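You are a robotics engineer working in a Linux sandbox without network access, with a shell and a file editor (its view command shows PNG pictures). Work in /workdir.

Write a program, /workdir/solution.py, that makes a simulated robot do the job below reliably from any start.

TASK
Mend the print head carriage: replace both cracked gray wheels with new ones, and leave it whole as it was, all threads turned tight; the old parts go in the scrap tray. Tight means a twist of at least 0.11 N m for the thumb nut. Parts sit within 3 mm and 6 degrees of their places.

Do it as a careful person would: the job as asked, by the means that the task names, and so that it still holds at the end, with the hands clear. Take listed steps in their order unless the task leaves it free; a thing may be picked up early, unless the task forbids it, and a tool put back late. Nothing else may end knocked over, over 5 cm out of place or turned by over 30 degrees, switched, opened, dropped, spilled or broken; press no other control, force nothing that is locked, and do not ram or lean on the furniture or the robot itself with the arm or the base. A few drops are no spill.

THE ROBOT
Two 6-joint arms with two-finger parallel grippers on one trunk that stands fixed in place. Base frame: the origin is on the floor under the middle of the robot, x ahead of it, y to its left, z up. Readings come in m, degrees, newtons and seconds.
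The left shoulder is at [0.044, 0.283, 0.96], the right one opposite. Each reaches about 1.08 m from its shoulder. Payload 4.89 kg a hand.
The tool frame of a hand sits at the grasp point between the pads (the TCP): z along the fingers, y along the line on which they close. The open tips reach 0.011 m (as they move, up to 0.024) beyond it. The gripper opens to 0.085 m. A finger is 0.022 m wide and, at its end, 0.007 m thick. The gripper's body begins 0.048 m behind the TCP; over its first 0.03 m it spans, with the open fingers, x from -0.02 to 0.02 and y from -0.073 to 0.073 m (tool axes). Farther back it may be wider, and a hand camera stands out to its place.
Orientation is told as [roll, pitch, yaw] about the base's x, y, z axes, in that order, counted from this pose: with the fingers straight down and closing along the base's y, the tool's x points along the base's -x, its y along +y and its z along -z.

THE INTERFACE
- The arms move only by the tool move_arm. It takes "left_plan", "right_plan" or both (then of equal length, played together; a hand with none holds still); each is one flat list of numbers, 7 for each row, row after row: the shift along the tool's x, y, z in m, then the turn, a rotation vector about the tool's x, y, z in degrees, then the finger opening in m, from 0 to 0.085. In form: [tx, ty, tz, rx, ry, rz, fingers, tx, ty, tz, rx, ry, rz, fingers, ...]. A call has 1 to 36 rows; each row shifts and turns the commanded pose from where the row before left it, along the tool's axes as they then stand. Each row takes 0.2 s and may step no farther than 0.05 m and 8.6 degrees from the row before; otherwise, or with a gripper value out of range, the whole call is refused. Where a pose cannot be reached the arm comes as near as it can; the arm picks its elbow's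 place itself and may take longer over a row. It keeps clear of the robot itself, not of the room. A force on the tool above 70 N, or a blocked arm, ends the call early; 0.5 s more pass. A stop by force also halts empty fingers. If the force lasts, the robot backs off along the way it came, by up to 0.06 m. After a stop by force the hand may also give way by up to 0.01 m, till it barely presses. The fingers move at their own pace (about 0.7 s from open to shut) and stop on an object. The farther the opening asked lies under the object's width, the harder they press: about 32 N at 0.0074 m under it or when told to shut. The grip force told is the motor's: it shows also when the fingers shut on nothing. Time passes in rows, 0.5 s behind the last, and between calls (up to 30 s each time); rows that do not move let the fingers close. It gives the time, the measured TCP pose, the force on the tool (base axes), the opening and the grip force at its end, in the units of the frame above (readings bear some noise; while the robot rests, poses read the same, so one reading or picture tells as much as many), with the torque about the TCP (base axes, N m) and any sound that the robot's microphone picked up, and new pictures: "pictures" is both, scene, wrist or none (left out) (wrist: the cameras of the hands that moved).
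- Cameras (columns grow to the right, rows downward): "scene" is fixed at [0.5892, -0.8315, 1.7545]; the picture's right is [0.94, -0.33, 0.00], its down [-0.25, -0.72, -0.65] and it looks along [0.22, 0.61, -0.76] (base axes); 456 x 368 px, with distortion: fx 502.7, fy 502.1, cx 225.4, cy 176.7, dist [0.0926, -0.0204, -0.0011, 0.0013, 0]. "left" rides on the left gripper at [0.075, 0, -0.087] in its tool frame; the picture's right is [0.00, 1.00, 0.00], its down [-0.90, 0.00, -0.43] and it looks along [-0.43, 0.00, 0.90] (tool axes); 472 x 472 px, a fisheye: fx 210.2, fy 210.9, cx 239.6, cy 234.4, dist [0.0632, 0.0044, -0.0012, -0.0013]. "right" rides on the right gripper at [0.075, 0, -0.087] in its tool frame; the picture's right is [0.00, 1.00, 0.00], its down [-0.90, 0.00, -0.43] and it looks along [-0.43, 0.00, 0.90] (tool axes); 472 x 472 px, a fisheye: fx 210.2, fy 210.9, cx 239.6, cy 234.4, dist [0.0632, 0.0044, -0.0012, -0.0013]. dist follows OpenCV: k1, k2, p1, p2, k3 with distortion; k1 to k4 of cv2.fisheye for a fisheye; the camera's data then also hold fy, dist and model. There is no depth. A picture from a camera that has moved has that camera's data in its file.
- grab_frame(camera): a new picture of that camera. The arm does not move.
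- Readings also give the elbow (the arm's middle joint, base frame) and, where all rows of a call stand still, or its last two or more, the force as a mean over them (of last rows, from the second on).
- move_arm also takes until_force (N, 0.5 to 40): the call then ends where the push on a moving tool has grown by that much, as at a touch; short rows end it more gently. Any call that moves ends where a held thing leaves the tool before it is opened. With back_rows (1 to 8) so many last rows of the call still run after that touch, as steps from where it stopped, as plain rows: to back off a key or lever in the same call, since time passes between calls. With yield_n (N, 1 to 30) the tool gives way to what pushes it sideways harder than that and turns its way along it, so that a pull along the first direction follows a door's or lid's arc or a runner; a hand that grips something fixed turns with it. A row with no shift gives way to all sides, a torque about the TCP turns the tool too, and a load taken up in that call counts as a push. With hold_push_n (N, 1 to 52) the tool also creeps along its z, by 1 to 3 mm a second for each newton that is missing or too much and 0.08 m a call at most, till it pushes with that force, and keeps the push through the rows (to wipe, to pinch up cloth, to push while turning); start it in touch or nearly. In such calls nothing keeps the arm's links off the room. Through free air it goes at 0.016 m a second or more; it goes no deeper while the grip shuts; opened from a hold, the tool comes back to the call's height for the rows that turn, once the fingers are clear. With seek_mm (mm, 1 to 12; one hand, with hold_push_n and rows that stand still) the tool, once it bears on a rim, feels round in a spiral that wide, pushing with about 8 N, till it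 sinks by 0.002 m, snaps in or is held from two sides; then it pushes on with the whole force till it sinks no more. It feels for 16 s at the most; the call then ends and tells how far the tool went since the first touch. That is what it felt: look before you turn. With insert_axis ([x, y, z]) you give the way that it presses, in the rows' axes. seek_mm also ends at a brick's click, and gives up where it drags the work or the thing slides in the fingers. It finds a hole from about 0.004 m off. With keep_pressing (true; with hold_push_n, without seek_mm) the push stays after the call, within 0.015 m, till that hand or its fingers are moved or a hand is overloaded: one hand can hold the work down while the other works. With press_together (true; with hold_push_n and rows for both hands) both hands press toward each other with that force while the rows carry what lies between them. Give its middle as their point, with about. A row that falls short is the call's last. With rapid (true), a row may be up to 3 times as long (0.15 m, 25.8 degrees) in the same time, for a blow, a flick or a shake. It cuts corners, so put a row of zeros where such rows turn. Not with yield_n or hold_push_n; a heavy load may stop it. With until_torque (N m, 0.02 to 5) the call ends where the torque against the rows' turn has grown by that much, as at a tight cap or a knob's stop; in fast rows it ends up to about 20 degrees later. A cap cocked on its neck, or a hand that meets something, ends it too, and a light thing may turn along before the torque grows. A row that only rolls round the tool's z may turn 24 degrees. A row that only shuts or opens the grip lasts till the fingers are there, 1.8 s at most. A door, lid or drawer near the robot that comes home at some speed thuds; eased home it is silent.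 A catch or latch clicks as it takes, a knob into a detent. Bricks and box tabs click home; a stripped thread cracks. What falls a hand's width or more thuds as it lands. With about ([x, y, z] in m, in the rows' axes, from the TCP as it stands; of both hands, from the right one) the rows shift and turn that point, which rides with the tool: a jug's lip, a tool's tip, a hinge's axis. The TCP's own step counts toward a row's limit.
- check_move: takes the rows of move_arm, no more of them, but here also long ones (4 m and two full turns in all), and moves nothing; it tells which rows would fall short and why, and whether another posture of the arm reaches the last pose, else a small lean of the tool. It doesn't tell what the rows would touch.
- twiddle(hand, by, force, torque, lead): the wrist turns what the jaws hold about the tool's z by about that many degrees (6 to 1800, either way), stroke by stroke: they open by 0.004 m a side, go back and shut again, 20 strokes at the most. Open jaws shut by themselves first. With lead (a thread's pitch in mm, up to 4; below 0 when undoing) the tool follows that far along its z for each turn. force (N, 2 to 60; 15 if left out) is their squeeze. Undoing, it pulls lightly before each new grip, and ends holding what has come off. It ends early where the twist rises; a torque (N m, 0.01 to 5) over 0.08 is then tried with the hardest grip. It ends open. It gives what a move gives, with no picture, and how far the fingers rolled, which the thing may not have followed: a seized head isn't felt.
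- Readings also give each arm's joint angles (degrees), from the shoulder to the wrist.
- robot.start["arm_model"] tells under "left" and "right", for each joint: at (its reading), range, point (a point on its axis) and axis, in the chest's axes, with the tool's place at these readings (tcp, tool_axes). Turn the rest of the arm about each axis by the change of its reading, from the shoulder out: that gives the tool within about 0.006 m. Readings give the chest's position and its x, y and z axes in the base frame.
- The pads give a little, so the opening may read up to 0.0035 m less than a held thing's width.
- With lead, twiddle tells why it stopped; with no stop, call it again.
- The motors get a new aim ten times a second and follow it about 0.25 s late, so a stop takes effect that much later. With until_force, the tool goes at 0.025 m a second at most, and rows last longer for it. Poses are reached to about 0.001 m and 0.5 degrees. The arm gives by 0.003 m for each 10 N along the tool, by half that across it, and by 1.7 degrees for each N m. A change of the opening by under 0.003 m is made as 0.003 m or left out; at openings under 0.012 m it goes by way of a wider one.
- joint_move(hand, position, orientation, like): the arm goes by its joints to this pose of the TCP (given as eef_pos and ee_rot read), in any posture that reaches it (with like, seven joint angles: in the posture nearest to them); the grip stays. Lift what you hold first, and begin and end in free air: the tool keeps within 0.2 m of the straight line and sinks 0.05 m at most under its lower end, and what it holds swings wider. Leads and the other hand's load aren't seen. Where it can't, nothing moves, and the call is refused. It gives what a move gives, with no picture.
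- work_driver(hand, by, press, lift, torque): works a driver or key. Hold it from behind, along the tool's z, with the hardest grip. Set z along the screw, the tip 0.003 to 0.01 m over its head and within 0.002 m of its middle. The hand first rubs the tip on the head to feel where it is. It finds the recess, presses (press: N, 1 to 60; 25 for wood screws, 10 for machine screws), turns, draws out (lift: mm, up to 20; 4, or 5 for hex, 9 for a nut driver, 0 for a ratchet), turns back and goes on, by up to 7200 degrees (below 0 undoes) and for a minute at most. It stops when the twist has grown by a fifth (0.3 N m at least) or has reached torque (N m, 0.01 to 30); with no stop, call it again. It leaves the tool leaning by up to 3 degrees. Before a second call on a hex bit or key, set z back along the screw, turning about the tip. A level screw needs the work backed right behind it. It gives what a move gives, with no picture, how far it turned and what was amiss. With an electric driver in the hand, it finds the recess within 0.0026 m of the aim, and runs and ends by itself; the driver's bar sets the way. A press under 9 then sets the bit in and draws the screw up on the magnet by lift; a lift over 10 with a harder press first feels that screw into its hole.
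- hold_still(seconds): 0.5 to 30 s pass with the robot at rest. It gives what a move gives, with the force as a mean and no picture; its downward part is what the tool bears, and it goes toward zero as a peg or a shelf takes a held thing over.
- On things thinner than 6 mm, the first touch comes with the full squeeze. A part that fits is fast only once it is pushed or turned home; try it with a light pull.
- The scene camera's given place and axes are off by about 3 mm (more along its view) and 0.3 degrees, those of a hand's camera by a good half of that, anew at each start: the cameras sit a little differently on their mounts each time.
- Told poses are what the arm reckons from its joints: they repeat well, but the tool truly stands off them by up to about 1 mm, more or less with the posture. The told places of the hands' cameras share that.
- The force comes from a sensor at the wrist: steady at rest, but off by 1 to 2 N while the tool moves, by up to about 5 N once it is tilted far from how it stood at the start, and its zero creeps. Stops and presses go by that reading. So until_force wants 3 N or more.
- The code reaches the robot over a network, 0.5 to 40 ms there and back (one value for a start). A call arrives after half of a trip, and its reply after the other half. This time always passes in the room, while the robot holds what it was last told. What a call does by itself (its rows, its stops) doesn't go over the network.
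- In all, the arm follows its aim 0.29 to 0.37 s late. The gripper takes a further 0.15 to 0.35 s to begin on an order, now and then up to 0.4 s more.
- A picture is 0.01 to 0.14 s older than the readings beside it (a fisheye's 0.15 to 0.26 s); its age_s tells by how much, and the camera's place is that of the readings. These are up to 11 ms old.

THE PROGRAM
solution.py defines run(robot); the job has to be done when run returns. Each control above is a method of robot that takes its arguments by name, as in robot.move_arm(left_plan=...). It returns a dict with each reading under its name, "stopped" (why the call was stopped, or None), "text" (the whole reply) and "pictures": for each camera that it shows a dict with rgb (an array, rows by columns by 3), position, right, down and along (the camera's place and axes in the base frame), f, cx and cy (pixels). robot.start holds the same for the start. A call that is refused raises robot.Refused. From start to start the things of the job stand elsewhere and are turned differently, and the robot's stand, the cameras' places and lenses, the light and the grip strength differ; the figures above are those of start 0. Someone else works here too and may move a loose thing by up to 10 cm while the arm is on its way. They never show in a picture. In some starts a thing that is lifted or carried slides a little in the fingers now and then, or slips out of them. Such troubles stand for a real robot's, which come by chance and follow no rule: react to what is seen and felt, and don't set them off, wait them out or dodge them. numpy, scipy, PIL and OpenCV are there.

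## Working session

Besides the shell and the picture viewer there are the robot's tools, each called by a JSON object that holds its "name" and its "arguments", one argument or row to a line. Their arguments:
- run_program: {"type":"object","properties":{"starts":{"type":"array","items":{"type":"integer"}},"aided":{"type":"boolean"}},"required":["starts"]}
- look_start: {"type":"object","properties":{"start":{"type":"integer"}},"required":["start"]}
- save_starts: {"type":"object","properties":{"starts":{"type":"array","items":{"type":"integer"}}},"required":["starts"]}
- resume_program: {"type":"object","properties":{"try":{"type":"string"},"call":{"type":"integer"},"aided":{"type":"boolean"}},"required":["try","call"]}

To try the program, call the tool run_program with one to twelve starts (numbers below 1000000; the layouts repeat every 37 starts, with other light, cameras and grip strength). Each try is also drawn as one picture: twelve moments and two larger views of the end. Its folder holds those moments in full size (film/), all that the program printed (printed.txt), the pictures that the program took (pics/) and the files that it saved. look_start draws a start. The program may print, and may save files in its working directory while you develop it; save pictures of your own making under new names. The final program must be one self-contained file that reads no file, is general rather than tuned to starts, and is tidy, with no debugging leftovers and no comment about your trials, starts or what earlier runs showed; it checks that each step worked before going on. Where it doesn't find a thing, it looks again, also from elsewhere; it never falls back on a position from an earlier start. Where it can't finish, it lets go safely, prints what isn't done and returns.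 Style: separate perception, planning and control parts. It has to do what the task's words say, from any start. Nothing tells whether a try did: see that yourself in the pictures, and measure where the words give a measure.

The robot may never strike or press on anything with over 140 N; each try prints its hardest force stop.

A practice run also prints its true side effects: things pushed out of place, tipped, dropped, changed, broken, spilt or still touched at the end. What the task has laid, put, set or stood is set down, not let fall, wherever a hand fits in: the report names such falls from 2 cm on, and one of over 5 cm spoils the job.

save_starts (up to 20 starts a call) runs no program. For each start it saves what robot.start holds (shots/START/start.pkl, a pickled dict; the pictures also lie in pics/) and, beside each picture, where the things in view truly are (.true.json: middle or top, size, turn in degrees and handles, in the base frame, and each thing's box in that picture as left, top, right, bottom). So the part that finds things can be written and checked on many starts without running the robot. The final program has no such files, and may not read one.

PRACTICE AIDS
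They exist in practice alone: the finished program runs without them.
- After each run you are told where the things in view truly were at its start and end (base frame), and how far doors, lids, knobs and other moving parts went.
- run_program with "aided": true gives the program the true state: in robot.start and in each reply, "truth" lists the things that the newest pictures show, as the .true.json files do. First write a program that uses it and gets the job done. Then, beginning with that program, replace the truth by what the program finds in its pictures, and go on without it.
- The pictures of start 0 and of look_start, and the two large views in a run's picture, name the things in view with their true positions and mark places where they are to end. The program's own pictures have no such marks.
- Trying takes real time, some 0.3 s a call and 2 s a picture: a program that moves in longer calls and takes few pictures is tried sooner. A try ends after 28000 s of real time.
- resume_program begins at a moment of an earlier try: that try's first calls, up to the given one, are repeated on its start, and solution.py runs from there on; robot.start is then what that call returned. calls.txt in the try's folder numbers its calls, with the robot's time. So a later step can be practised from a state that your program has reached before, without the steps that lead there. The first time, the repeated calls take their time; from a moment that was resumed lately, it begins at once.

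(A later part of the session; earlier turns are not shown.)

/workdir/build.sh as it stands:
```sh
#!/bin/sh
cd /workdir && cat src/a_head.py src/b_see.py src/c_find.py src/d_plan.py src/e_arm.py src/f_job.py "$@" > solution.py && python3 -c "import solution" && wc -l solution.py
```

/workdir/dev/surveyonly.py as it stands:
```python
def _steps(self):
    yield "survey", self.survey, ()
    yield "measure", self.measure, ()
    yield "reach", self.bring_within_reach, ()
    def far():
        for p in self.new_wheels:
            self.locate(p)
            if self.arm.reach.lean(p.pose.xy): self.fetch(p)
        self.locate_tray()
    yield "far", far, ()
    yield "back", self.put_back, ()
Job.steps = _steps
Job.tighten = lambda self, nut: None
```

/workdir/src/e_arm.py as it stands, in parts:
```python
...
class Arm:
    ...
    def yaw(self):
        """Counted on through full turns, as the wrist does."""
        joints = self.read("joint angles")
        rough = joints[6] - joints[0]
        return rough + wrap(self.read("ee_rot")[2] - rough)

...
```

{"name": "run_program", "arguments": {
  "starts": [0,4,10,18,20,23,25,27,35,19],
  "aided": true
}}

```text
start 0: the program ran to its end; ended at 14 s after 12 calls; force stops 0; side effects: none; picture: runs/011_start0/film.png
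truly, at the start (base frame, m): print head carriage middle [0.835, -0.085, 0.769], turned -93.0 degrees; roller wheel middle [0.754, 0.113, 0.745], turned -133.0 degrees; roller wheel middle [0.866, 0.218, 0.745], turned 111.0 degrees; roller wheel middle [0.815, -0.084, 0.764], turned -93.0 degrees; front plate middle [0.835, -0.085, 0.79], turned -93.0 degrees; thumb nut middle [0.857, -0.058, 0.79], turned -93.0 degrees; thumb nut middle [0.854, -0.114, 0.79], turned -93.0 degrees; thumb nut middle [0.815, -0.084, 0.79], turned -93.0 degrees; cracked gray wheel middle [0.857, -0.058, 0.764], turned -93.0 degrees; cracked gray wheel middle [0.854, -0.114, 0.764], turned -93.0 degrees; scrap tray inside top [0.84, -0.24, 0.744], turned -90.0 degrees; scrap tray middle [0.84, -0.24, 0.751], turned -90.0 degrees
truly, at the end (base frame, m): print head carriage middle [0.835, -0.085, 0.769], turned -93.0 degrees; roller wheel middle [0.754, 0.113, 0.745], turned -133.0 degrees; roller wheel middle [0.866, 0.218, 0.745], turned 111.0 degrees; roller wheel middle [0.815, -0.084, 0.764], turned -93.0 degrees; front plate middle [0.835, -0.085, 0.79], turned -93.0 degrees; thumb nut middle [0.857, -0.058, 0.79], turned -93.0 degrees; thumb nut middle [0.854, -0.114, 0.79], turned -93.0 degrees; thumb nut middle [0.815, -0.084, 0.79], turned -93.0 degrees; cracked gray wheel middle [0.857, -0.058, 0.764], turned -93.0 degrees; cracked gray wheel middle [0.854, -0.114, 0.764], turned -93.0 degrees; scrap tray inside top [0.84, -0.24, 0.744], turned -90.0 degrees; scrap tray middle [0.84, -0.24, 0.751], turned -90.0 degrees; leaflet middle [1.1, -0.024, 0.873], turned -71.0 degrees
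[6] Trying again: the right hand fell short of its aim
[7] Trying again: the right hand fell short of its aim
[8] Trying again: the right hand fell short of its aim
[9] Trying again: the right hand fell short of its aim
[10] Trying again: the right hand fell short of its aim
[11] Trying again: the right hand fell short of its aim
[12] The hand is not clear: the right hand fell short of its aim
[12] Not done: survey; measure; reach; far; back

start 4: the program ran to its end; ended at 14 s after 12 calls; force stops 0; side effects: none; picture: runs/011_start4/film.png
truly, at the start (base frame, m): print head carriage middle [0.899, 0.201, 0.769], turned -97.0 degrees; roller wheel middle [0.762, 0.275, 0.745], turned 50.0 degrees; roller wheel middle [0.82, 0.294, 0.745], turned -155.0 degrees; roller wheel middle [0.878, 0.204, 0.764], turned -97.0 degrees; front plate middle [0.898, 0.201, 0.79], turned -97.0 degrees; thumb nut middle [0.922, 0.227, 0.79], turned -97.0 degrees; thumb nut middle [0.915, 0.171, 0.79], turned -97.0 degrees; thumb nut middle [0.878, 0.204, 0.79], turned -97.0 degrees; cracked gray wheel middle [0.922, 0.227, 0.764], turned -97.0 degrees; scrap tray inside top [0.755, 0.168, 0.744], turned 114.0 degrees; scrap tray middle [0.755, 0.168, 0.751], turned 114.0 degrees
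truly, at the end (base frame, m): print head carriage middle [0.899, 0.201, 0.769], turned -97.0 degrees; roller wheel middle [0.762, 0.275, 0.745], turned 50.0 degrees; brass spacer middle [0.915, 0.171, 0.754], turned -97.0 degrees; roller wheel middle [0.82, 0.294, 0.745], turned -155.0 degrees; aluminum spacer middle [0.915, 0.171, 0.775], turned -97.0 degrees; brass spacer middle [0.878, 0.204, 0.754], turned -97.0 degrees; roller wheel middle [0.878, 0.204, 0.764], turned -97.0 degrees; aluminum spacer middle [0.878, 0.204, 0.775], turned -97.0 degrees; front plate middle [0.898, 0.201, 0.79], turned -97.0 degrees; thumb nut middle [0.922, 0.227, 0.79], turned -97.0 degrees; thumb nut middle [0.915, 0.171, 0.79], turned -97.0 degrees; thumb nut middle [0.878, 0.204, 0.79], turned -97.0 degrees; cracked gray wheel middle [0.922, 0.227, 0.764], turned -97.0 degrees; cracked gray wheel middle [0.915, 0.171, 0.764], turned -97.0 degrees; scrap tray inside top [0.755, 0.168, 0.744], turned 114.0 degrees; scrap tray middle [0.755, 0.168, 0.751], turned 114.0 degrees
[6] Trying again: the right hand fell short of its aim
[7] Trying again: the right hand fell short of its aim
[8] Trying again: the right hand fell short of its aim
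[9] Trying again: the right hand fell short of its aim
[10] Trying again: the right hand fell short of its aim
[11] Trying again: the right hand fell short of its aim
[12] The hand is not clear: the right hand fell short of its aim
[12] Not done: survey; measure; reach; far; back

start 10: the program ran to its end; ended at 13 s after 12 calls; force stops 0; side effects: none; picture: runs/011_start10/film.png
truly, at the start (base frame, m): print head carriage middle [0.823, 0.07, 0.769], turned -69.0 degrees; brass spacer middle [0.831, 0.104, 0.754], turned -69.0 degrees; roller wheel middle [0.976, 0.252, 0.745], turned 88.0 degrees; aluminum spacer middle [0.831, 0.104, 0.775], turned -69.0 degrees; roller wheel middle [0.872, 0.211, 0.745], turned 157.0 degrees; brass spacer middle [0.804, 0.063, 0.754], turned -69.0 degrees; roller wheel middle [0.804, 0.063, 0.764], turned -69.0 degrees; aluminum spacer middle [0.804, 0.063, 0.775], turned -69.0 degrees; front plate middle [0.823, 0.07, 0.79], turned -69.0 degrees; thumb nut middle [0.831, 0.104, 0.79], turned -69.0 degrees; thumb nut middle [0.851, 0.051, 0.79], turned -69.0 degrees; thumb nut middle [0.804, 0.063, 0.79], turned -69.0 degrees; cracked gray wheel middle [0.831, 0.104, 0.764], turned -69.0 degrees; cracked gray wheel middle [0.851, 0.051, 0.764], turned -69.0 degrees; scrap tray inside top [0.89, -0.19, 0.744], turned -90.0 degrees; scrap tray middle [0.89, -0.19, 0.751], turned -90.0 degrees
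truly, at the end (base frame, m): print head carriage middle [0.823, 0.07, 0.769], turned -69.0 degrees; brass spacer middle [0.831, 0.104, 0.754], turned -69.0 degrees; roller wheel middle [0.976, 0.252, 0.745], turned 88.0 degrees; aluminum spacer middle [0.831, 0.104, 0.775], turned -69.0 degrees; roller wheel middle [0.872, 0.211, 0.745], turned 157.0 degrees; aluminum spacer middle [0.851, 0.051, 0.775], turned -69.0 degrees; brass spacer middle [0.804, 0.063, 0.754], turned -69.0 degrees; roller wheel middle [0.804, 0.063, 0.764], turned -69.0 degrees; aluminum spacer middle [0.804, 0.063, 0.775], turned -69.0 degrees; front plate middle [0.823, 0.07, 0.79], turned -69.0 degrees; thumb nut middle [0.831, 0.104, 0.79], turned -69.0 degrees; thumb nut middle [0.851, 0.051, 0.79], turned -69.0 degrees; thumb nut middle [0.804, 0.063, 0.79], turned -69.0 degrees; cracked gray wheel middle [0.831, 0.104, 0.764], turned -69.0 degrees; cracked gray wheel middle [0.851, 0.051, 0.764], turned -69.0 degrees; scrap tray inside top [0.89, -0.19, 0.744], turned -90.0 degrees
[6] Trying again: the right hand fell short of its aim
[7] Trying again: the right hand fell short of its aim
[8] Trying again: the right hand fell short of its aim
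[9] Trying again: the right hand fell short of its aim
[10] Trying again: the right hand fell short of its aim
[11] Trying again: the right hand fell short of its aim
[12] The hand is not clear: the right hand fell short of its aim
[12] Not done: survey; measure; reach; far; back

start 18: the program ran to its end; ended at 13 s after 12 calls; force stops 0; side effects: none; picture: runs/011_start18/film.png
truly, at the start (base frame, m): print head carriage middle [0.861, 0.169, 0.769], turned -93.0 degrees; roller wheel middle [0.761, 0.346, 0.745], turned 102.0 degrees; roller wheel middle [0.968, 0.211, 0.745], turned 102.0 degrees; roller wheel middle [0.84, 0.17, 0.764], turned -93.0 degrees; front plate middle [0.861, 0.169, 0.79], turned -93.0 degrees; thumb nut middle [0.882, 0.196, 0.79], turned -93.0 degrees; thumb nut middle [0.879, 0.14, 0.79], turned -93.0 degrees; thumb nut middle [0.84, 0.17, 0.79], turned -93.0 degrees; cracked gray wheel middle [0.882, 0.196, 0.764], turned -93.0 degrees; cracked gray wheel middle [0.879, 0.14, 0.764], turned -93.0 degrees; scrap tray inside top [0.89, -0.09, 0.744], turned -90.0 degrees; scrap tray middle [0.89, -0.09, 0.751], turned -90.0 degrees
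truly, at the end (base frame, m): print head carriage middle [0.861, 0.169, 0.769], turned -93.0 degrees; roller wheel middle [0.761, 0.346, 0.745], turned 102.0 degrees; brass spacer middle [0.879, 0.14, 0.754], turned -93.0 degrees; roller wheel middle [0.968, 0.211, 0.745], turned 102.0 degrees; aluminum spacer middle [0.879, 0.14, 0.775], turned -93.0 degrees; brass spacer middle [0.84, 0.17, 0.754], turned -93.0 degrees; roller wheel middle [0.84, 0.17, 0.764], turned -93.0 degrees; aluminum spacer middle [0.84, 0.17, 0.775], turned -93.0 degrees; front plate middle [0.861, 0.169, 0.79], turned -93.0 degrees; thumb nut middle [0.882, 0.196, 0.79], turned -93.0 degrees; thumb nut middle [0.879, 0.14, 0.79], turned -93.0 degrees; thumb nut middle [0.84, 0.17, 0.79], turned -93.0 degrees; cracked gray wheel middle [0.882, 0.196, 0.764], turned -93.0 degrees; cracked gray wheel middle [0.879, 0.14, 0.764], turned -93.0 degrees; scrap tray inside top [0.89, -0.09, 0.744], turned -90.0 degrees; scrap tray middle [0.89, -0.09, 0.751], turned -90.0 degrees
[6] Trying again: the right hand fell short of its aim
[7] Trying again: the right hand fell short of its aim
[8] Trying again: the right hand fell short of its aim
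[9] Trying again: the right hand fell short of its aim
[10] Trying again: the right hand fell short of its aim
[11] Trying again: the right hand fell short of its aim
[12] The hand is not clear: the right hand fell short of its aim
[12] Not done: survey; measure; reach; far; back

start 20: the program ran to its end; ended at 14 s after 12 calls; force stops 0; side effects: none; picture: runs/011_start20/film.png
truly, at the start (base frame, m): print head carriage middle [0.832, 0.183, 0.769], turned -117.0 degrees; roller wheel middle [1.005, -0.041, 0.745], turned 133.0 degrees; aluminum spacer middle [0.862, 0.199, 0.775], turned -117.0 degrees; roller wheel middle [0.912, 0.344, 0.745], turned -169.0 degrees; roller wheel middle [0.814, 0.192, 0.764], turned -117.0 degrees; aluminum spacer middle [0.814, 0.192, 0.775], turned -117.0 degrees; front plate middle [0.832, 0.183, 0.79], turned -117.0 degrees; thumb nut middle [0.862, 0.199, 0.79], turned -117.0 degrees; thumb nut middle [0.837, 0.149, 0.79], turned -117.0 degrees; thumb nut middle [0.814, 0.192, 0.79], turned -117.0 degrees; cracked gray wheel middle [0.862, 0.199, 0.764], turned -117.0 degrees; scrap tray inside top [0.841, 0.008, 0.744], turned 55.0 degrees
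truly, at the end (base frame, m): print head carriage middle [0.832, 0.183, 0.769], turned -117.0 degrees; brass spacer middle [0.862, 0.199, 0.754], turned -117.0 degrees; roller wheel middle [1.005, -0.041, 0.745], turned 133.0 degrees; aluminum spacer middle [0.862, 0.199, 0.775], turned -117.0 degrees; brass spacer middle [0.837, 0.149, 0.754], turned -117.0 degrees; roller wheel middle [0.912, 0.344, 0.745], turned -169.0 degrees; aluminum spacer middle [0.837, 0.149, 0.775], turned -117.0 degrees; brass spacer middle [0.814, 0.192, 0.754], turned -117.0 degrees; roller wheel middle [0.814, 0.192, 0.764], turned -117.0 degrees; aluminum spacer middle [0.814, 0.192, 0.775], turned -117.0 degrees; front plate middle [0.832, 0.183, 0.79], turned -117.0 degrees; thumb nut middle [0.862, 0.199, 0.79], turned -117.0 degrees; thumb nut middle [0.837, 0.149, 0.79], turned -117.0 degrees; thumb nut middle [0.814, 0.192, 0.79], turned -117.0 degrees; cracked gray wheel middle [0.862, 0.199, 0.764], turned -117.0 degrees; cracked gray wheel middle [0.837, 0.149, 0.764], turned -117.0 degrees
[6] Trying again: the right hand fell short of its aim
[7] Trying again: the right hand fell short of its aim
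[8] Trying again: the right hand fell short of its aim
[9] Trying again: the right hand fell short of its aim
[10] Trying again: the right hand fell short of its aim
[11] Trying again: the right hand fell short of its aim
[12] The hand is not clear: the right hand fell short of its aim
[12] Not done: survey; measure; reach; far; back

start 23: the program ran to its end; ended at 14 s after 12 calls; force stops 0; side effects: none; picture: runs/011_start23/film.png
truly, at the start (base frame, m): print head carriage middle [0.855, 0.17, 0.769], turned -72.0 degrees; brass spacer middle [0.866, 0.203, 0.754], turned -72.0 degrees; roller wheel middle [0.964, 0.39, 0.745], turned 169.0 degrees; aluminum spacer middle [0.866, 0.203, 0.775], turned -72.0 degrees; roller wheel middle [0.977, 0.162, 0.745], turned 77.0 degrees; brass spacer middle [0.835, 0.164, 0.754], turned -72.0 degrees; roller wheel middle [0.835, 0.164, 0.764], turned -72.0 degrees; aluminum spacer middle [0.835, 0.164, 0.775], turned -72.0 degrees; front plate middle [0.855, 0.17, 0.79], turned -72.0 degrees; thumb nut middle [0.866, 0.203, 0.79], turned -72.0 degrees; thumb nut middle [0.882, 0.15, 0.79], turned -72.0 degrees; thumb nut middle [0.835, 0.164, 0.79], turned -72.0 degrees; cracked gray wheel middle [0.866, 0.203, 0.764], turned -72.0 degrees; scrap tray inside top [0.94, -0.14, 0.744], turned -90.0 degrees
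truly, at the end (base frame, m): print head carriage middle [0.855, 0.17, 0.769], turned -72.0 degrees; brass spacer middle [0.866, 0.203, 0.754], turned -72.0 degrees; roller wheel middle [0.964, 0.39, 0.745], turned 169.0 degrees; aluminum spacer middle [0.866, 0.203, 0.775], turned -72.0 degrees; brass spacer middle [0.882, 0.15, 0.754], turned -72.0 degrees; roller wheel middle [0.977, 0.162, 0.745], turned 77.0 degrees; aluminum spacer middle [0.882, 0.15, 0.775], turned -72.0 degrees; brass spacer middle [0.835, 0.164, 0.754], turned -72.0 degrees; roller wheel middle [0.835, 0.164, 0.764], turned -72.0 degrees; aluminum spacer middle [0.835, 0.164, 0.775], turned -72.0 degrees; front plate middle [0.855, 0.17, 0.79], turned -72.0 degrees; thumb nut middle [0.866, 0.203, 0.79], turned -72.0 degrees; thumb nut middle [0.882, 0.15, 0.79], turned -72.0 degrees; thumb nut middle [0.835, 0.164, 0.79], turned -72.0 degrees; cracked gray wheel middle [0.866, 0.203, 0.764], turned -72.0 degrees; cracked gray wheel middle [0.882, 0.15, 0.764], turned -72.0 degrees
[6] Trying again: the right hand fell short of its aim
[7] Trying again: the right hand fell short of its aim
[8] Trying again: the right hand fell short of its aim
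[9] Trying again: the right hand fell short of its aim
[10] Trying again: the right hand fell short of its aim
[11] Trying again: the right hand fell short of its aim
[12] The hand is not clear: the right hand fell short of its aim
[12] Not done: survey; measure; reach; far; back

start 25: the program ran to its end; ended at 12 s after 12 calls; force stops 0; side effects: none; picture: runs/011_start25/film.png
truly, at the start (base frame, m): print head carriage middle [0.726, 0.059, 0.769], turned -101.0 degrees; brass spacer middle [0.751, 0.083, 0.754], turned -101.0 degrees; roller wheel middle [0.938, 0.175, 0.745], turned -123.0 degrees; aluminum spacer middle [0.751, 0.083, 0.775], turned -101.0 degrees; roller wheel middle [0.907, 0.099, 0.745], turned 86.0 degrees; brass spacer middle [0.706, 0.063, 0.754], turned -101.0 degrees; roller wheel middle [0.706, 0.063, 0.764], turned -101.0 degrees; aluminum spacer middle [0.706, 0.063, 0.775], turned -101.0 degrees; front plate middle [0.726, 0.059, 0.79], turned -101.0 degrees; thumb nut middle [0.751, 0.083, 0.79], turned -101.0 degrees; thumb nut middle [0.741, 0.028, 0.79], turned -101.0 degrees; thumb nut middle [0.706, 0.063, 0.79], turned -101.0 degrees; cracked gray wheel middle [0.751, 0.083, 0.764], turned -101.0 degrees; cracked gray wheel middle [0.741, 0.028, 0.764], turned -101.0 degrees; scrap tray inside top [0.903, -0.044, 0.744], turned 24.0 degrees; scrap tray middle [0.903, -0.044, 0.751], turned 24.0 degrees
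truly, at the end (base frame, m): print head carriage middle [0.726, 0.059, 0.769], turned -101.0 degrees; brass spacer middle [0.751, 0.083, 0.754], turned -101.0 degrees; roller wheel middle [0.938, 0.175, 0.745], turned -123.0 degrees; aluminum spacer middle [0.751, 0.083, 0.775], turned -101.0 degrees; roller wheel middle [0.907, 0.099, 0.745], turned 86.0 degrees; brass spacer middle [0.706, 0.063, 0.754], turned -101.0 degrees; roller wheel middle [0.706, 0.063, 0.764], turned -101.0 degrees; aluminum spacer middle [0.706, 0.063, 0.775], turned -101.0 degrees; front plate middle [0.726, 0.059, 0.79], turned -101.0 degrees; thumb nut middle [0.751, 0.083, 0.79], turned -101.0 degrees; thumb nut middle [0.741, 0.028, 0.79], turned -101.0 degrees; thumb nut middle [0.706, 0.063, 0.79], turned -101.0 degrees; cracked gray wheel middle [0.751, 0.083, 0.764], turned -101.0 degrees; cracked gray wheel middle [0.741, 0.028, 0.764], turned -101.0 degrees; scrap tray inside top [0.903, -0.044, 0.744], turned 24.0 degrees; scrap tray middle [0.903, -0.044, 0.751], turned 24.0 degrees
[6] Trying again: the right hand fell short of its aim
[7] Trying again: the right hand fell short of its aim
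[8] Trying again: the right hand fell short of its aim
[9] Trying again: the right hand fell short of its aim
[10] Trying again: the right hand fell short of its aim
[11] Trying again: the right hand fell short of its aim
[12] The hand is not clear: the right hand fell short of its aim
[12] Not done: survey; measure; reach; far; back

start 27: the program ran to its end; ended at 13 s after 12 calls; force stops 0; side effects: none; picture: runs/011_start27/film.png
truly, at the start (base frame, m): print head carriage middle [0.847, 0.032, 0.769], turned -7.0 degrees; roller wheel middle [0.808, 0.305, 0.745], turned 48.0 degrees; roller wheel middle [0.905, 0.257, 0.745], turned -100.0 degrees; roller wheel middle [0.845, 0.011, 0.764], turned -7.0 degrees; front plate middle [0.847, 0.032, 0.79], turned -7.0 degrees; thumb nut middle [0.821, 0.055, 0.79], turned -7.0 degrees; thumb nut middle [0.877, 0.049, 0.79], turned -7.0 degrees; thumb nut middle [0.845, 0.011, 0.79], turned -7.0 degrees; cracked gray wheel middle [0.821, 0.055, 0.764], turned -7.0 degrees; cracked gray wheel middle [0.877, 0.049, 0.764], turned -7.0 degrees; scrap tray inside top [0.94, -0.09, 0.744], turned -90.0 degrees
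truly, at the end (base frame, m): print head carriage middle [0.847, 0.032, 0.769], turned -7.0 degrees; roller wheel middle [0.808, 0.305, 0.745], turned 48.0 degrees; roller wheel middle [0.905, 0.257, 0.745], turned -100.0 degrees; roller wheel middle [0.845, 0.011, 0.764], turned -7.0 degrees; front plate middle [0.847, 0.032, 0.79], turned -7.0 degrees; thumb nut middle [0.821, 0.055, 0.79], turned -7.0 degrees; thumb nut middle [0.877, 0.049, 0.79], turned -7.0 degrees; thumb nut middle [0.845, 0.011, 0.79], turned -7.0 degrees; cracked gray wheel middle [0.821, 0.055, 0.764], turned -7.0 degrees; cracked gray wheel middle [0.877, 0.049, 0.764], turned -7.0 degrees; scrap tray inside top [0.94, -0.09, 0.744], turned -90.0 degrees; scrap tray middle [0.94, -0.09, 0.751], turned -90.0 degrees
[6] Trying again: the right hand fell short of its aim
[7] Trying again: the right hand fell short of its aim
[8] Trying again: the right hand fell short of its aim
[9] Trying again: the right hand fell short of its aim
[10] Trying again: the right hand fell short of its aim
[11] Trying again: the right hand fell short of its aim
[12] The hand is not clear: the right hand fell short of its aim
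[12] Not done: survey; measure; reach; far; back

start 35: the program ran to its end; ended at 14 s after 12 calls; force stops 0; side effects: none; picture: runs/011_start35/film.png
truly, at the start (base frame, m): print head carriage middle [0.908, 0.129, 0.769], turned -123.0 degrees; roller wheel middle [0.895, 0.288, 0.745], turned 73.0 degrees; roller wheel middle [0.942, 0.372, 0.745], turned -150.0 degrees; aluminum spacer middle [0.91, 0.094, 0.775], turned -123.0 degrees; roller wheel middle [0.891, 0.14, 0.764], turned -123.0 degrees; front plate middle [0.908, 0.129, 0.79], turned -123.0 degrees; thumb nut middle [0.941, 0.141, 0.79], turned -123.0 degrees; thumb nut middle [0.91, 0.094, 0.79], turned -123.0 degrees; thumb nut middle [0.891, 0.14, 0.79], turned -123.0 degrees; cracked gray wheel middle [0.941, 0.141, 0.764], turned -123.0 degrees; cracked gray wheel middle [0.91, 0.094, 0.764], turned -123.0 degrees; scrap tray inside top [0.813, -0.006, 0.744], turned 5.0 degrees; scrap tray middle [0.813, -0.006, 0.751], turned 5.0 degrees
truly, at the end (base frame, m): print head carriage middle [0.908, 0.129, 0.769], turned -123.0 degrees; brass spacer middle [0.941, 0.141, 0.754], turned -123.0 degrees; roller wheel middle [0.895, 0.288, 0.745], turned 73.0 degrees; roller wheel middle [0.942, 0.372, 0.745], turned -150.0 degrees; aluminum spacer middle [0.91, 0.094, 0.775], turned -123.0 degrees; brass spacer middle [0.891, 0.14, 0.754], turned -123.0 degrees; roller wheel middle [0.891, 0.14, 0.764], turned -123.0 degrees; front plate middle [0.908, 0.129, 0.79], turned -123.0 degrees; thumb nut middle [0.941, 0.141, 0.79], turned -123.0 degrees; thumb nut middle [0.91, 0.094, 0.79], turned -123.0 degrees; thumb nut middle [0.891, 0.14, 0.79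], turned -123.0 degrees; cracked gray wheel middle [0.941, 0.141, 0.764], turned -123.0 degrees; cracked gray wheel middle [0.91, 0.094, 0.764], turned -123.0 degrees; scrap tray inside top [0.813, -0.006, 0.744], turned 5.0 degrees; scrap tray middle [0.813, -0.006, 0.751], turned 5.0 degrees; leaflet middle [1.143, 0.033, 0.873], turned -77.0 degrees
[6] Trying again: the right hand fell short of its aim
[7] Trying again: the right hand fell short of its aim
[8] Trying again: the right hand fell short of its aim
[9] Trying again: the right hand fell short of its aim
[10] Trying again: the right hand fell short of its aim
[11] Trying again: the right hand fell short of its aim
[12] The hand is not clear: the right hand fell short of its aim
[12] Not done: survey; measure; reach; far; back

start 19: the program ran to its end; ended at 14 s after 12 calls; force stops 0; side effects: none; picture: runs/011_start19/film.png
truly, at the start (base frame, m): print head carriage middle [0.887, 0.465, 0.769], turned -113.0 degrees; brass spacer middle [0.917, 0.483, 0.754], turned -113.0 degrees; roller wheel middle [0.965, 0.328, 0.745], turned -51.0 degrees; aluminum spacer middle [0.917, 0.483, 0.775], turned -113.0 degrees; brass spacer middle [0.895, 0.432, 0.754], turned -113.0 degrees; roller wheel middle [0.805, 0.122, 0.745], turned 19.0 degrees; aluminum spacer middle [0.895, 0.432, 0.775], turned -113.0 degrees; brass spacer middle [0.868, 0.473, 0.754], turned -113.0 degrees; roller wheel middle [0.868, 0.473, 0.764], turned -113.0 degrees; aluminum spacer middle [0.868, 0.473, 0.775], turned -113.0 degrees; front plate middle [0.887, 0.465, 0.79], turned -113.0 degrees; thumb nut middle [0.917, 0.483, 0.79], turned -113.0 degrees; thumb nut middle [0.895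, 0.432, 0.79], turned -113.0 degrees; thumb nut middle [0.868, 0.473, 0.79], turned -113.0 degrees; cracked gray wheel middle [0.917, 0.483, 0.764], turned -113.0 degrees; cracked gray wheel middle [0.895, 0.432, 0.764], turned -113.0 degrees
truly, at the end (base frame, m): print head carriage middle [0.887, 0.465, 0.769], turned -113.0 degrees; brass spacer middle [0.917, 0.483, 0.754], turned -113.0 degrees; roller wheel middle [0.965, 0.328, 0.745], turned -51.0 degrees; aluminum spacer middle [0.917, 0.483, 0.775], turned -113.0 degrees; brass spacer middle [0.895, 0.432, 0.754], turned -113.0 degrees; roller wheel middle [0.805, 0.122, 0.745], turned 19.0 degrees; aluminum spacer middle [0.895, 0.432, 0.775], turned -113.0 degrees; brass spacer middle [0.868, 0.473, 0.754], turned -113.0 degrees; roller wheel middle [0.868, 0.473, 0.764], turned -113.0 degrees; aluminum spacer middle [0.868, 0.473, 0.775], turned -113.0 degrees; front plate middle [0.887, 0.465, 0.79], turned -113.0 degrees; thumb nut middle [0.917, 0.483, 0.79], turned -113.0 degrees; thumb nut middle [0.895, 0.432, 0.79], turned -113.0 degrees; thumb nut middle [0.868, 0.473, 0.79], turned -113.0 degrees; cracked gray wheel middle [0.917, 0.483, 0.764], turned -113.0 degrees; cracked gray wheel middle [0.895, 0.432, 0.764], turned -113.0 degrees
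[6] Trying again: the right hand fell short of its aim
[7] Trying again: the right hand fell short of its aim
[8] Trying again: the right hand fell short of its aim
[9] Trying again: the right hand fell short of its aim
[10] Trying again: the right hand fell short of its aim
[11] Trying again: the right hand fell short of its aim
[12] The hand is not clear: the right hand fell short of its aim
[12] Not done: survey; measure; reach; far; back
```

```bash
cd /workdir && cut -c1-260 runs/011_start0/trace.txt | head -14; head -8 runs/011_start0/calls.txt | cut -c1-200
```

```text
1 t3 r2 l survey.use.rest.travel.move xy 0.5003 0.5505 z239.3 rot 0.0 0.0 33.6 j7 0 F -0.2 0.3 -0.7 T 0.00 -0.02 0.00 w85.3 g0  
2 t6 r3 r survey.look_at.travel.move xy 0.7827 -0.3097 z199.8 rot -0.2 0.1 -92.0 j7 90 F -0.3 0.2 0.1 T -0.01 -0.05 0.01 w50.4 g0  
4 t8 r6 r survey.look_at.travel.move xy 0.7977 -0.1084 z199.4 rot 0.1 0.2 -162.0 j7 175 F -0.1 -0.1 0.2 T -0.01 -0.01 0.03 w50.4 g0  
6 t9 r7 r survey.use.rest.travel.move xy 0.7931 -0.1178 z200.5 rot 0.1 0.2 -162.5 j7 175 F 0.1 0.4 0.0 T -0.07 0.02 0.01 w50.4 g0  
   # PRINT Trying again: the right hand fell short of its aim
7 t10 r7 r survey.look_at.travel.move xy 0.7902 -0.1314 z200.4 rot -0.6 0.1 -163.5 j7 175 F 0.3 0.4 0.9 T -0.07 0.05 0.01 w50.4 g0  
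   # PRINT Trying again: the right hand fell short of its aim
8 t11 r8 r survey.look_at.travel.move xy 0.7900 -0.1452 z199.8 rot -0.7 0.1 -165.0 j7 176 F 0.7 0.9 -0.5 T -0.12 0.12 0.01 w50.4 g0  
   # PRINT Trying again: the right hand fell short of its aim
9 t12 r8 r survey.look_at.travel.move xy 0.7899 -0.1484 z200.0 rot -0.6 0.1 -165.0 j7 175 F 0.7 0.2 -0.3 T -0.04 0.11 0.02 w50.4 g0  
   # PRINT Trying again: the right hand fell short of its aim
10 t13 r9 r survey.look_at.travel.move xy 0.7892 -0.1608 z200.5 rot -1.2 0.1 -166.3 j7 176 F 0.2 -0.1 -0.2 T 0.01 0.04 0.02 w50.4 g0  
   # PRINT Trying again: the right hand fell short of its aim
11 t13 r10 r survey.look_at.travel.move xy 0.7857 -0.1737 z200.1 rot -1.2 0.1 -166.8 j7 175 F -0.4 0.6 0.3 T -0.08 -0.03 0.02 w50.4 g0  
1 3.1 s move_arm
2 6.0 s move_arm
3 6.0 s grab_frame
4 8.2 s move_arm
5 8.2 s grab_frame
6 9.1 s move_arm
7 10.0 s move_arm
8 10.9 s move_arm
```

```bash
cd /workdir && sed -i 's/        rough = joints\[6\] - joints\[0\]/        rough = self.reach.sign * (joints[6] - joints[0])/' src/e_arm.py && ./build.sh dev/trace.py dev/surveyonly.py
```

```text
1311 solution.py
```

{"name": "run_program", "arguments": {
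  "starts": [20,35],
  "aided": true
}}

```text
start 20: the program ran to its end; ended at 142 s after 103 calls; force stops 0; side effects: none; picture: runs/012_start20/film.png
truly, at the start (base frame, m): print head carriage middle [0.832, 0.183, 0.769], turned -117.0 degrees; roller wheel middle [1.005, -0.041, 0.745], turned 133.0 degrees; aluminum spacer middle [0.862, 0.199, 0.775], turned -117.0 degrees; roller wheel middle [0.912, 0.344, 0.745], turned -169.0 degrees; roller wheel middle [0.814, 0.192, 0.764], turned -117.0 degrees; aluminum spacer middle [0.814, 0.192, 0.775], turned -117.0 degrees; front plate middle [0.832, 0.183, 0.79], turned -117.0 degrees; thumb nut middle [0.862, 0.199, 0.79], turned -117.0 degrees; thumb nut middle [0.837, 0.149, 0.79], turned -117.0 degrees; thumb nut middle [0.814, 0.192, 0.79], turned -117.0 degrees; cracked gray wheel middle [0.862, 0.199, 0.764], turned -117.0 degrees; scrap tray inside top [0.841, 0.008, 0.744], turned 55.0 degrees
truly, at the end (base frame, m): print head carriage middle [0.832, 0.183, 0.769], turned -117.0 degrees; roller wheel middle [1.005, -0.041, 0.745], turned 133.0 degrees; aluminum spacer middle [0.862, 0.199, 0.775], turned -117.0 degrees; roller wheel middle [0.912, 0.344, 0.745], turned -169.0 degrees; roller wheel middle [0.814, 0.192, 0.764], turned -117.0 degrees; aluminum spacer middle [0.814, 0.192, 0.775], turned -117.0 degrees; front plate middle [0.832, 0.183, 0.79], turned -117.0 degrees; thumb nut middle [0.862, 0.199, 0.79], turned -117.0 degrees; thumb nut middle [0.837, 0.149, 0.79], turned -117.0 degrees; thumb nut middle [0.814, 0.192, 0.79], turned -117.0 degrees; cracked gray wheel middle [0.862, 0.199, 0.764], turned -117.0 degrees; scrap tray inside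 top [0.841, 0.008, 0.744], turned 55.0 degrees
[32] Trying again: the views of the carriage do not agree
[46] Trying again: the carriage is not to be seen
[60] Trying again: the carriage is not to be seen
[76] Trying again: the carriage is not to be seen
[88] Trying again: the views of the carriage do not agree
[102] Trying again: the carriage is not to be seen
[103] Not done: measure; reach; far; back

start 35: the program ran to its end; ended at 137 s after 102 calls; force stops 0; side effects: none; picture: runs/012_start35/film.png
truly, at the start (base frame, m): print head carriage middle [0.908, 0.129, 0.769], turned -123.0 degrees; roller wheel middle [0.895, 0.288, 0.745], turned 73.0 degrees; roller wheel middle [0.942, 0.372, 0.745], turned -150.0 degrees; aluminum spacer middle [0.91, 0.094, 0.775], turned -123.0 degrees; roller wheel middle [0.891, 0.14, 0.764], turned -123.0 degrees; front plate middle [0.908, 0.129, 0.79], turned -123.0 degrees; thumb nut middle [0.941, 0.141, 0.79], turned -123.0 degrees; thumb nut middle [0.91, 0.094, 0.79], turned -123.0 degrees; thumb nut middle [0.891, 0.14, 0.79], turned -123.0 degrees; cracked gray wheel middle [0.941, 0.141, 0.764], turned -123.0 degrees; cracked gray wheel middle [0.91, 0.094, 0.764], turned -123.0 degrees; scrap tray inside top [0.813, -0.006, 0.744], turned 5.0 degrees; scrap tray middle [0.813, -0.006, 0.751], turned 5.0 degrees
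truly, at the end (base frame, m): print head carriage middle [0.909, 0.129, 0.769], turned -123.0 degrees; roller wheel middle [0.895, 0.288, 0.745], turned 73.0 degrees; roller wheel middle [0.942, 0.372, 0.745], turned -150.0 degrees; aluminum spacer middle [0.91, 0.095, 0.775], turned -124.0 degrees; roller wheel middle [0.892, 0.14, 0.764], turned -124.0 degrees; front plate middle [0.908, 0.129, 0.79], turned -124.0 degrees; thumb nut middle [0.941, 0.141, 0.79], turned -123.0 degrees; thumb nut middle [0.91, 0.094, 0.79], turned -123.0 degrees; thumb nut middle [0.892, 0.14, 0.79], turned -123.0 degrees; cracked gray wheel middle [0.941, 0.141, 0.764], turned -124.0 degrees; cracked gray wheel middle [0.91, 0.095, 0.764], turned -124.0 degrees; scrap tray inside top [0.813, -0.006, 0.744], turned 5.0 degrees
[24] Trying again: the views of the carriage do not agree
[102] The carriage is mended.
```

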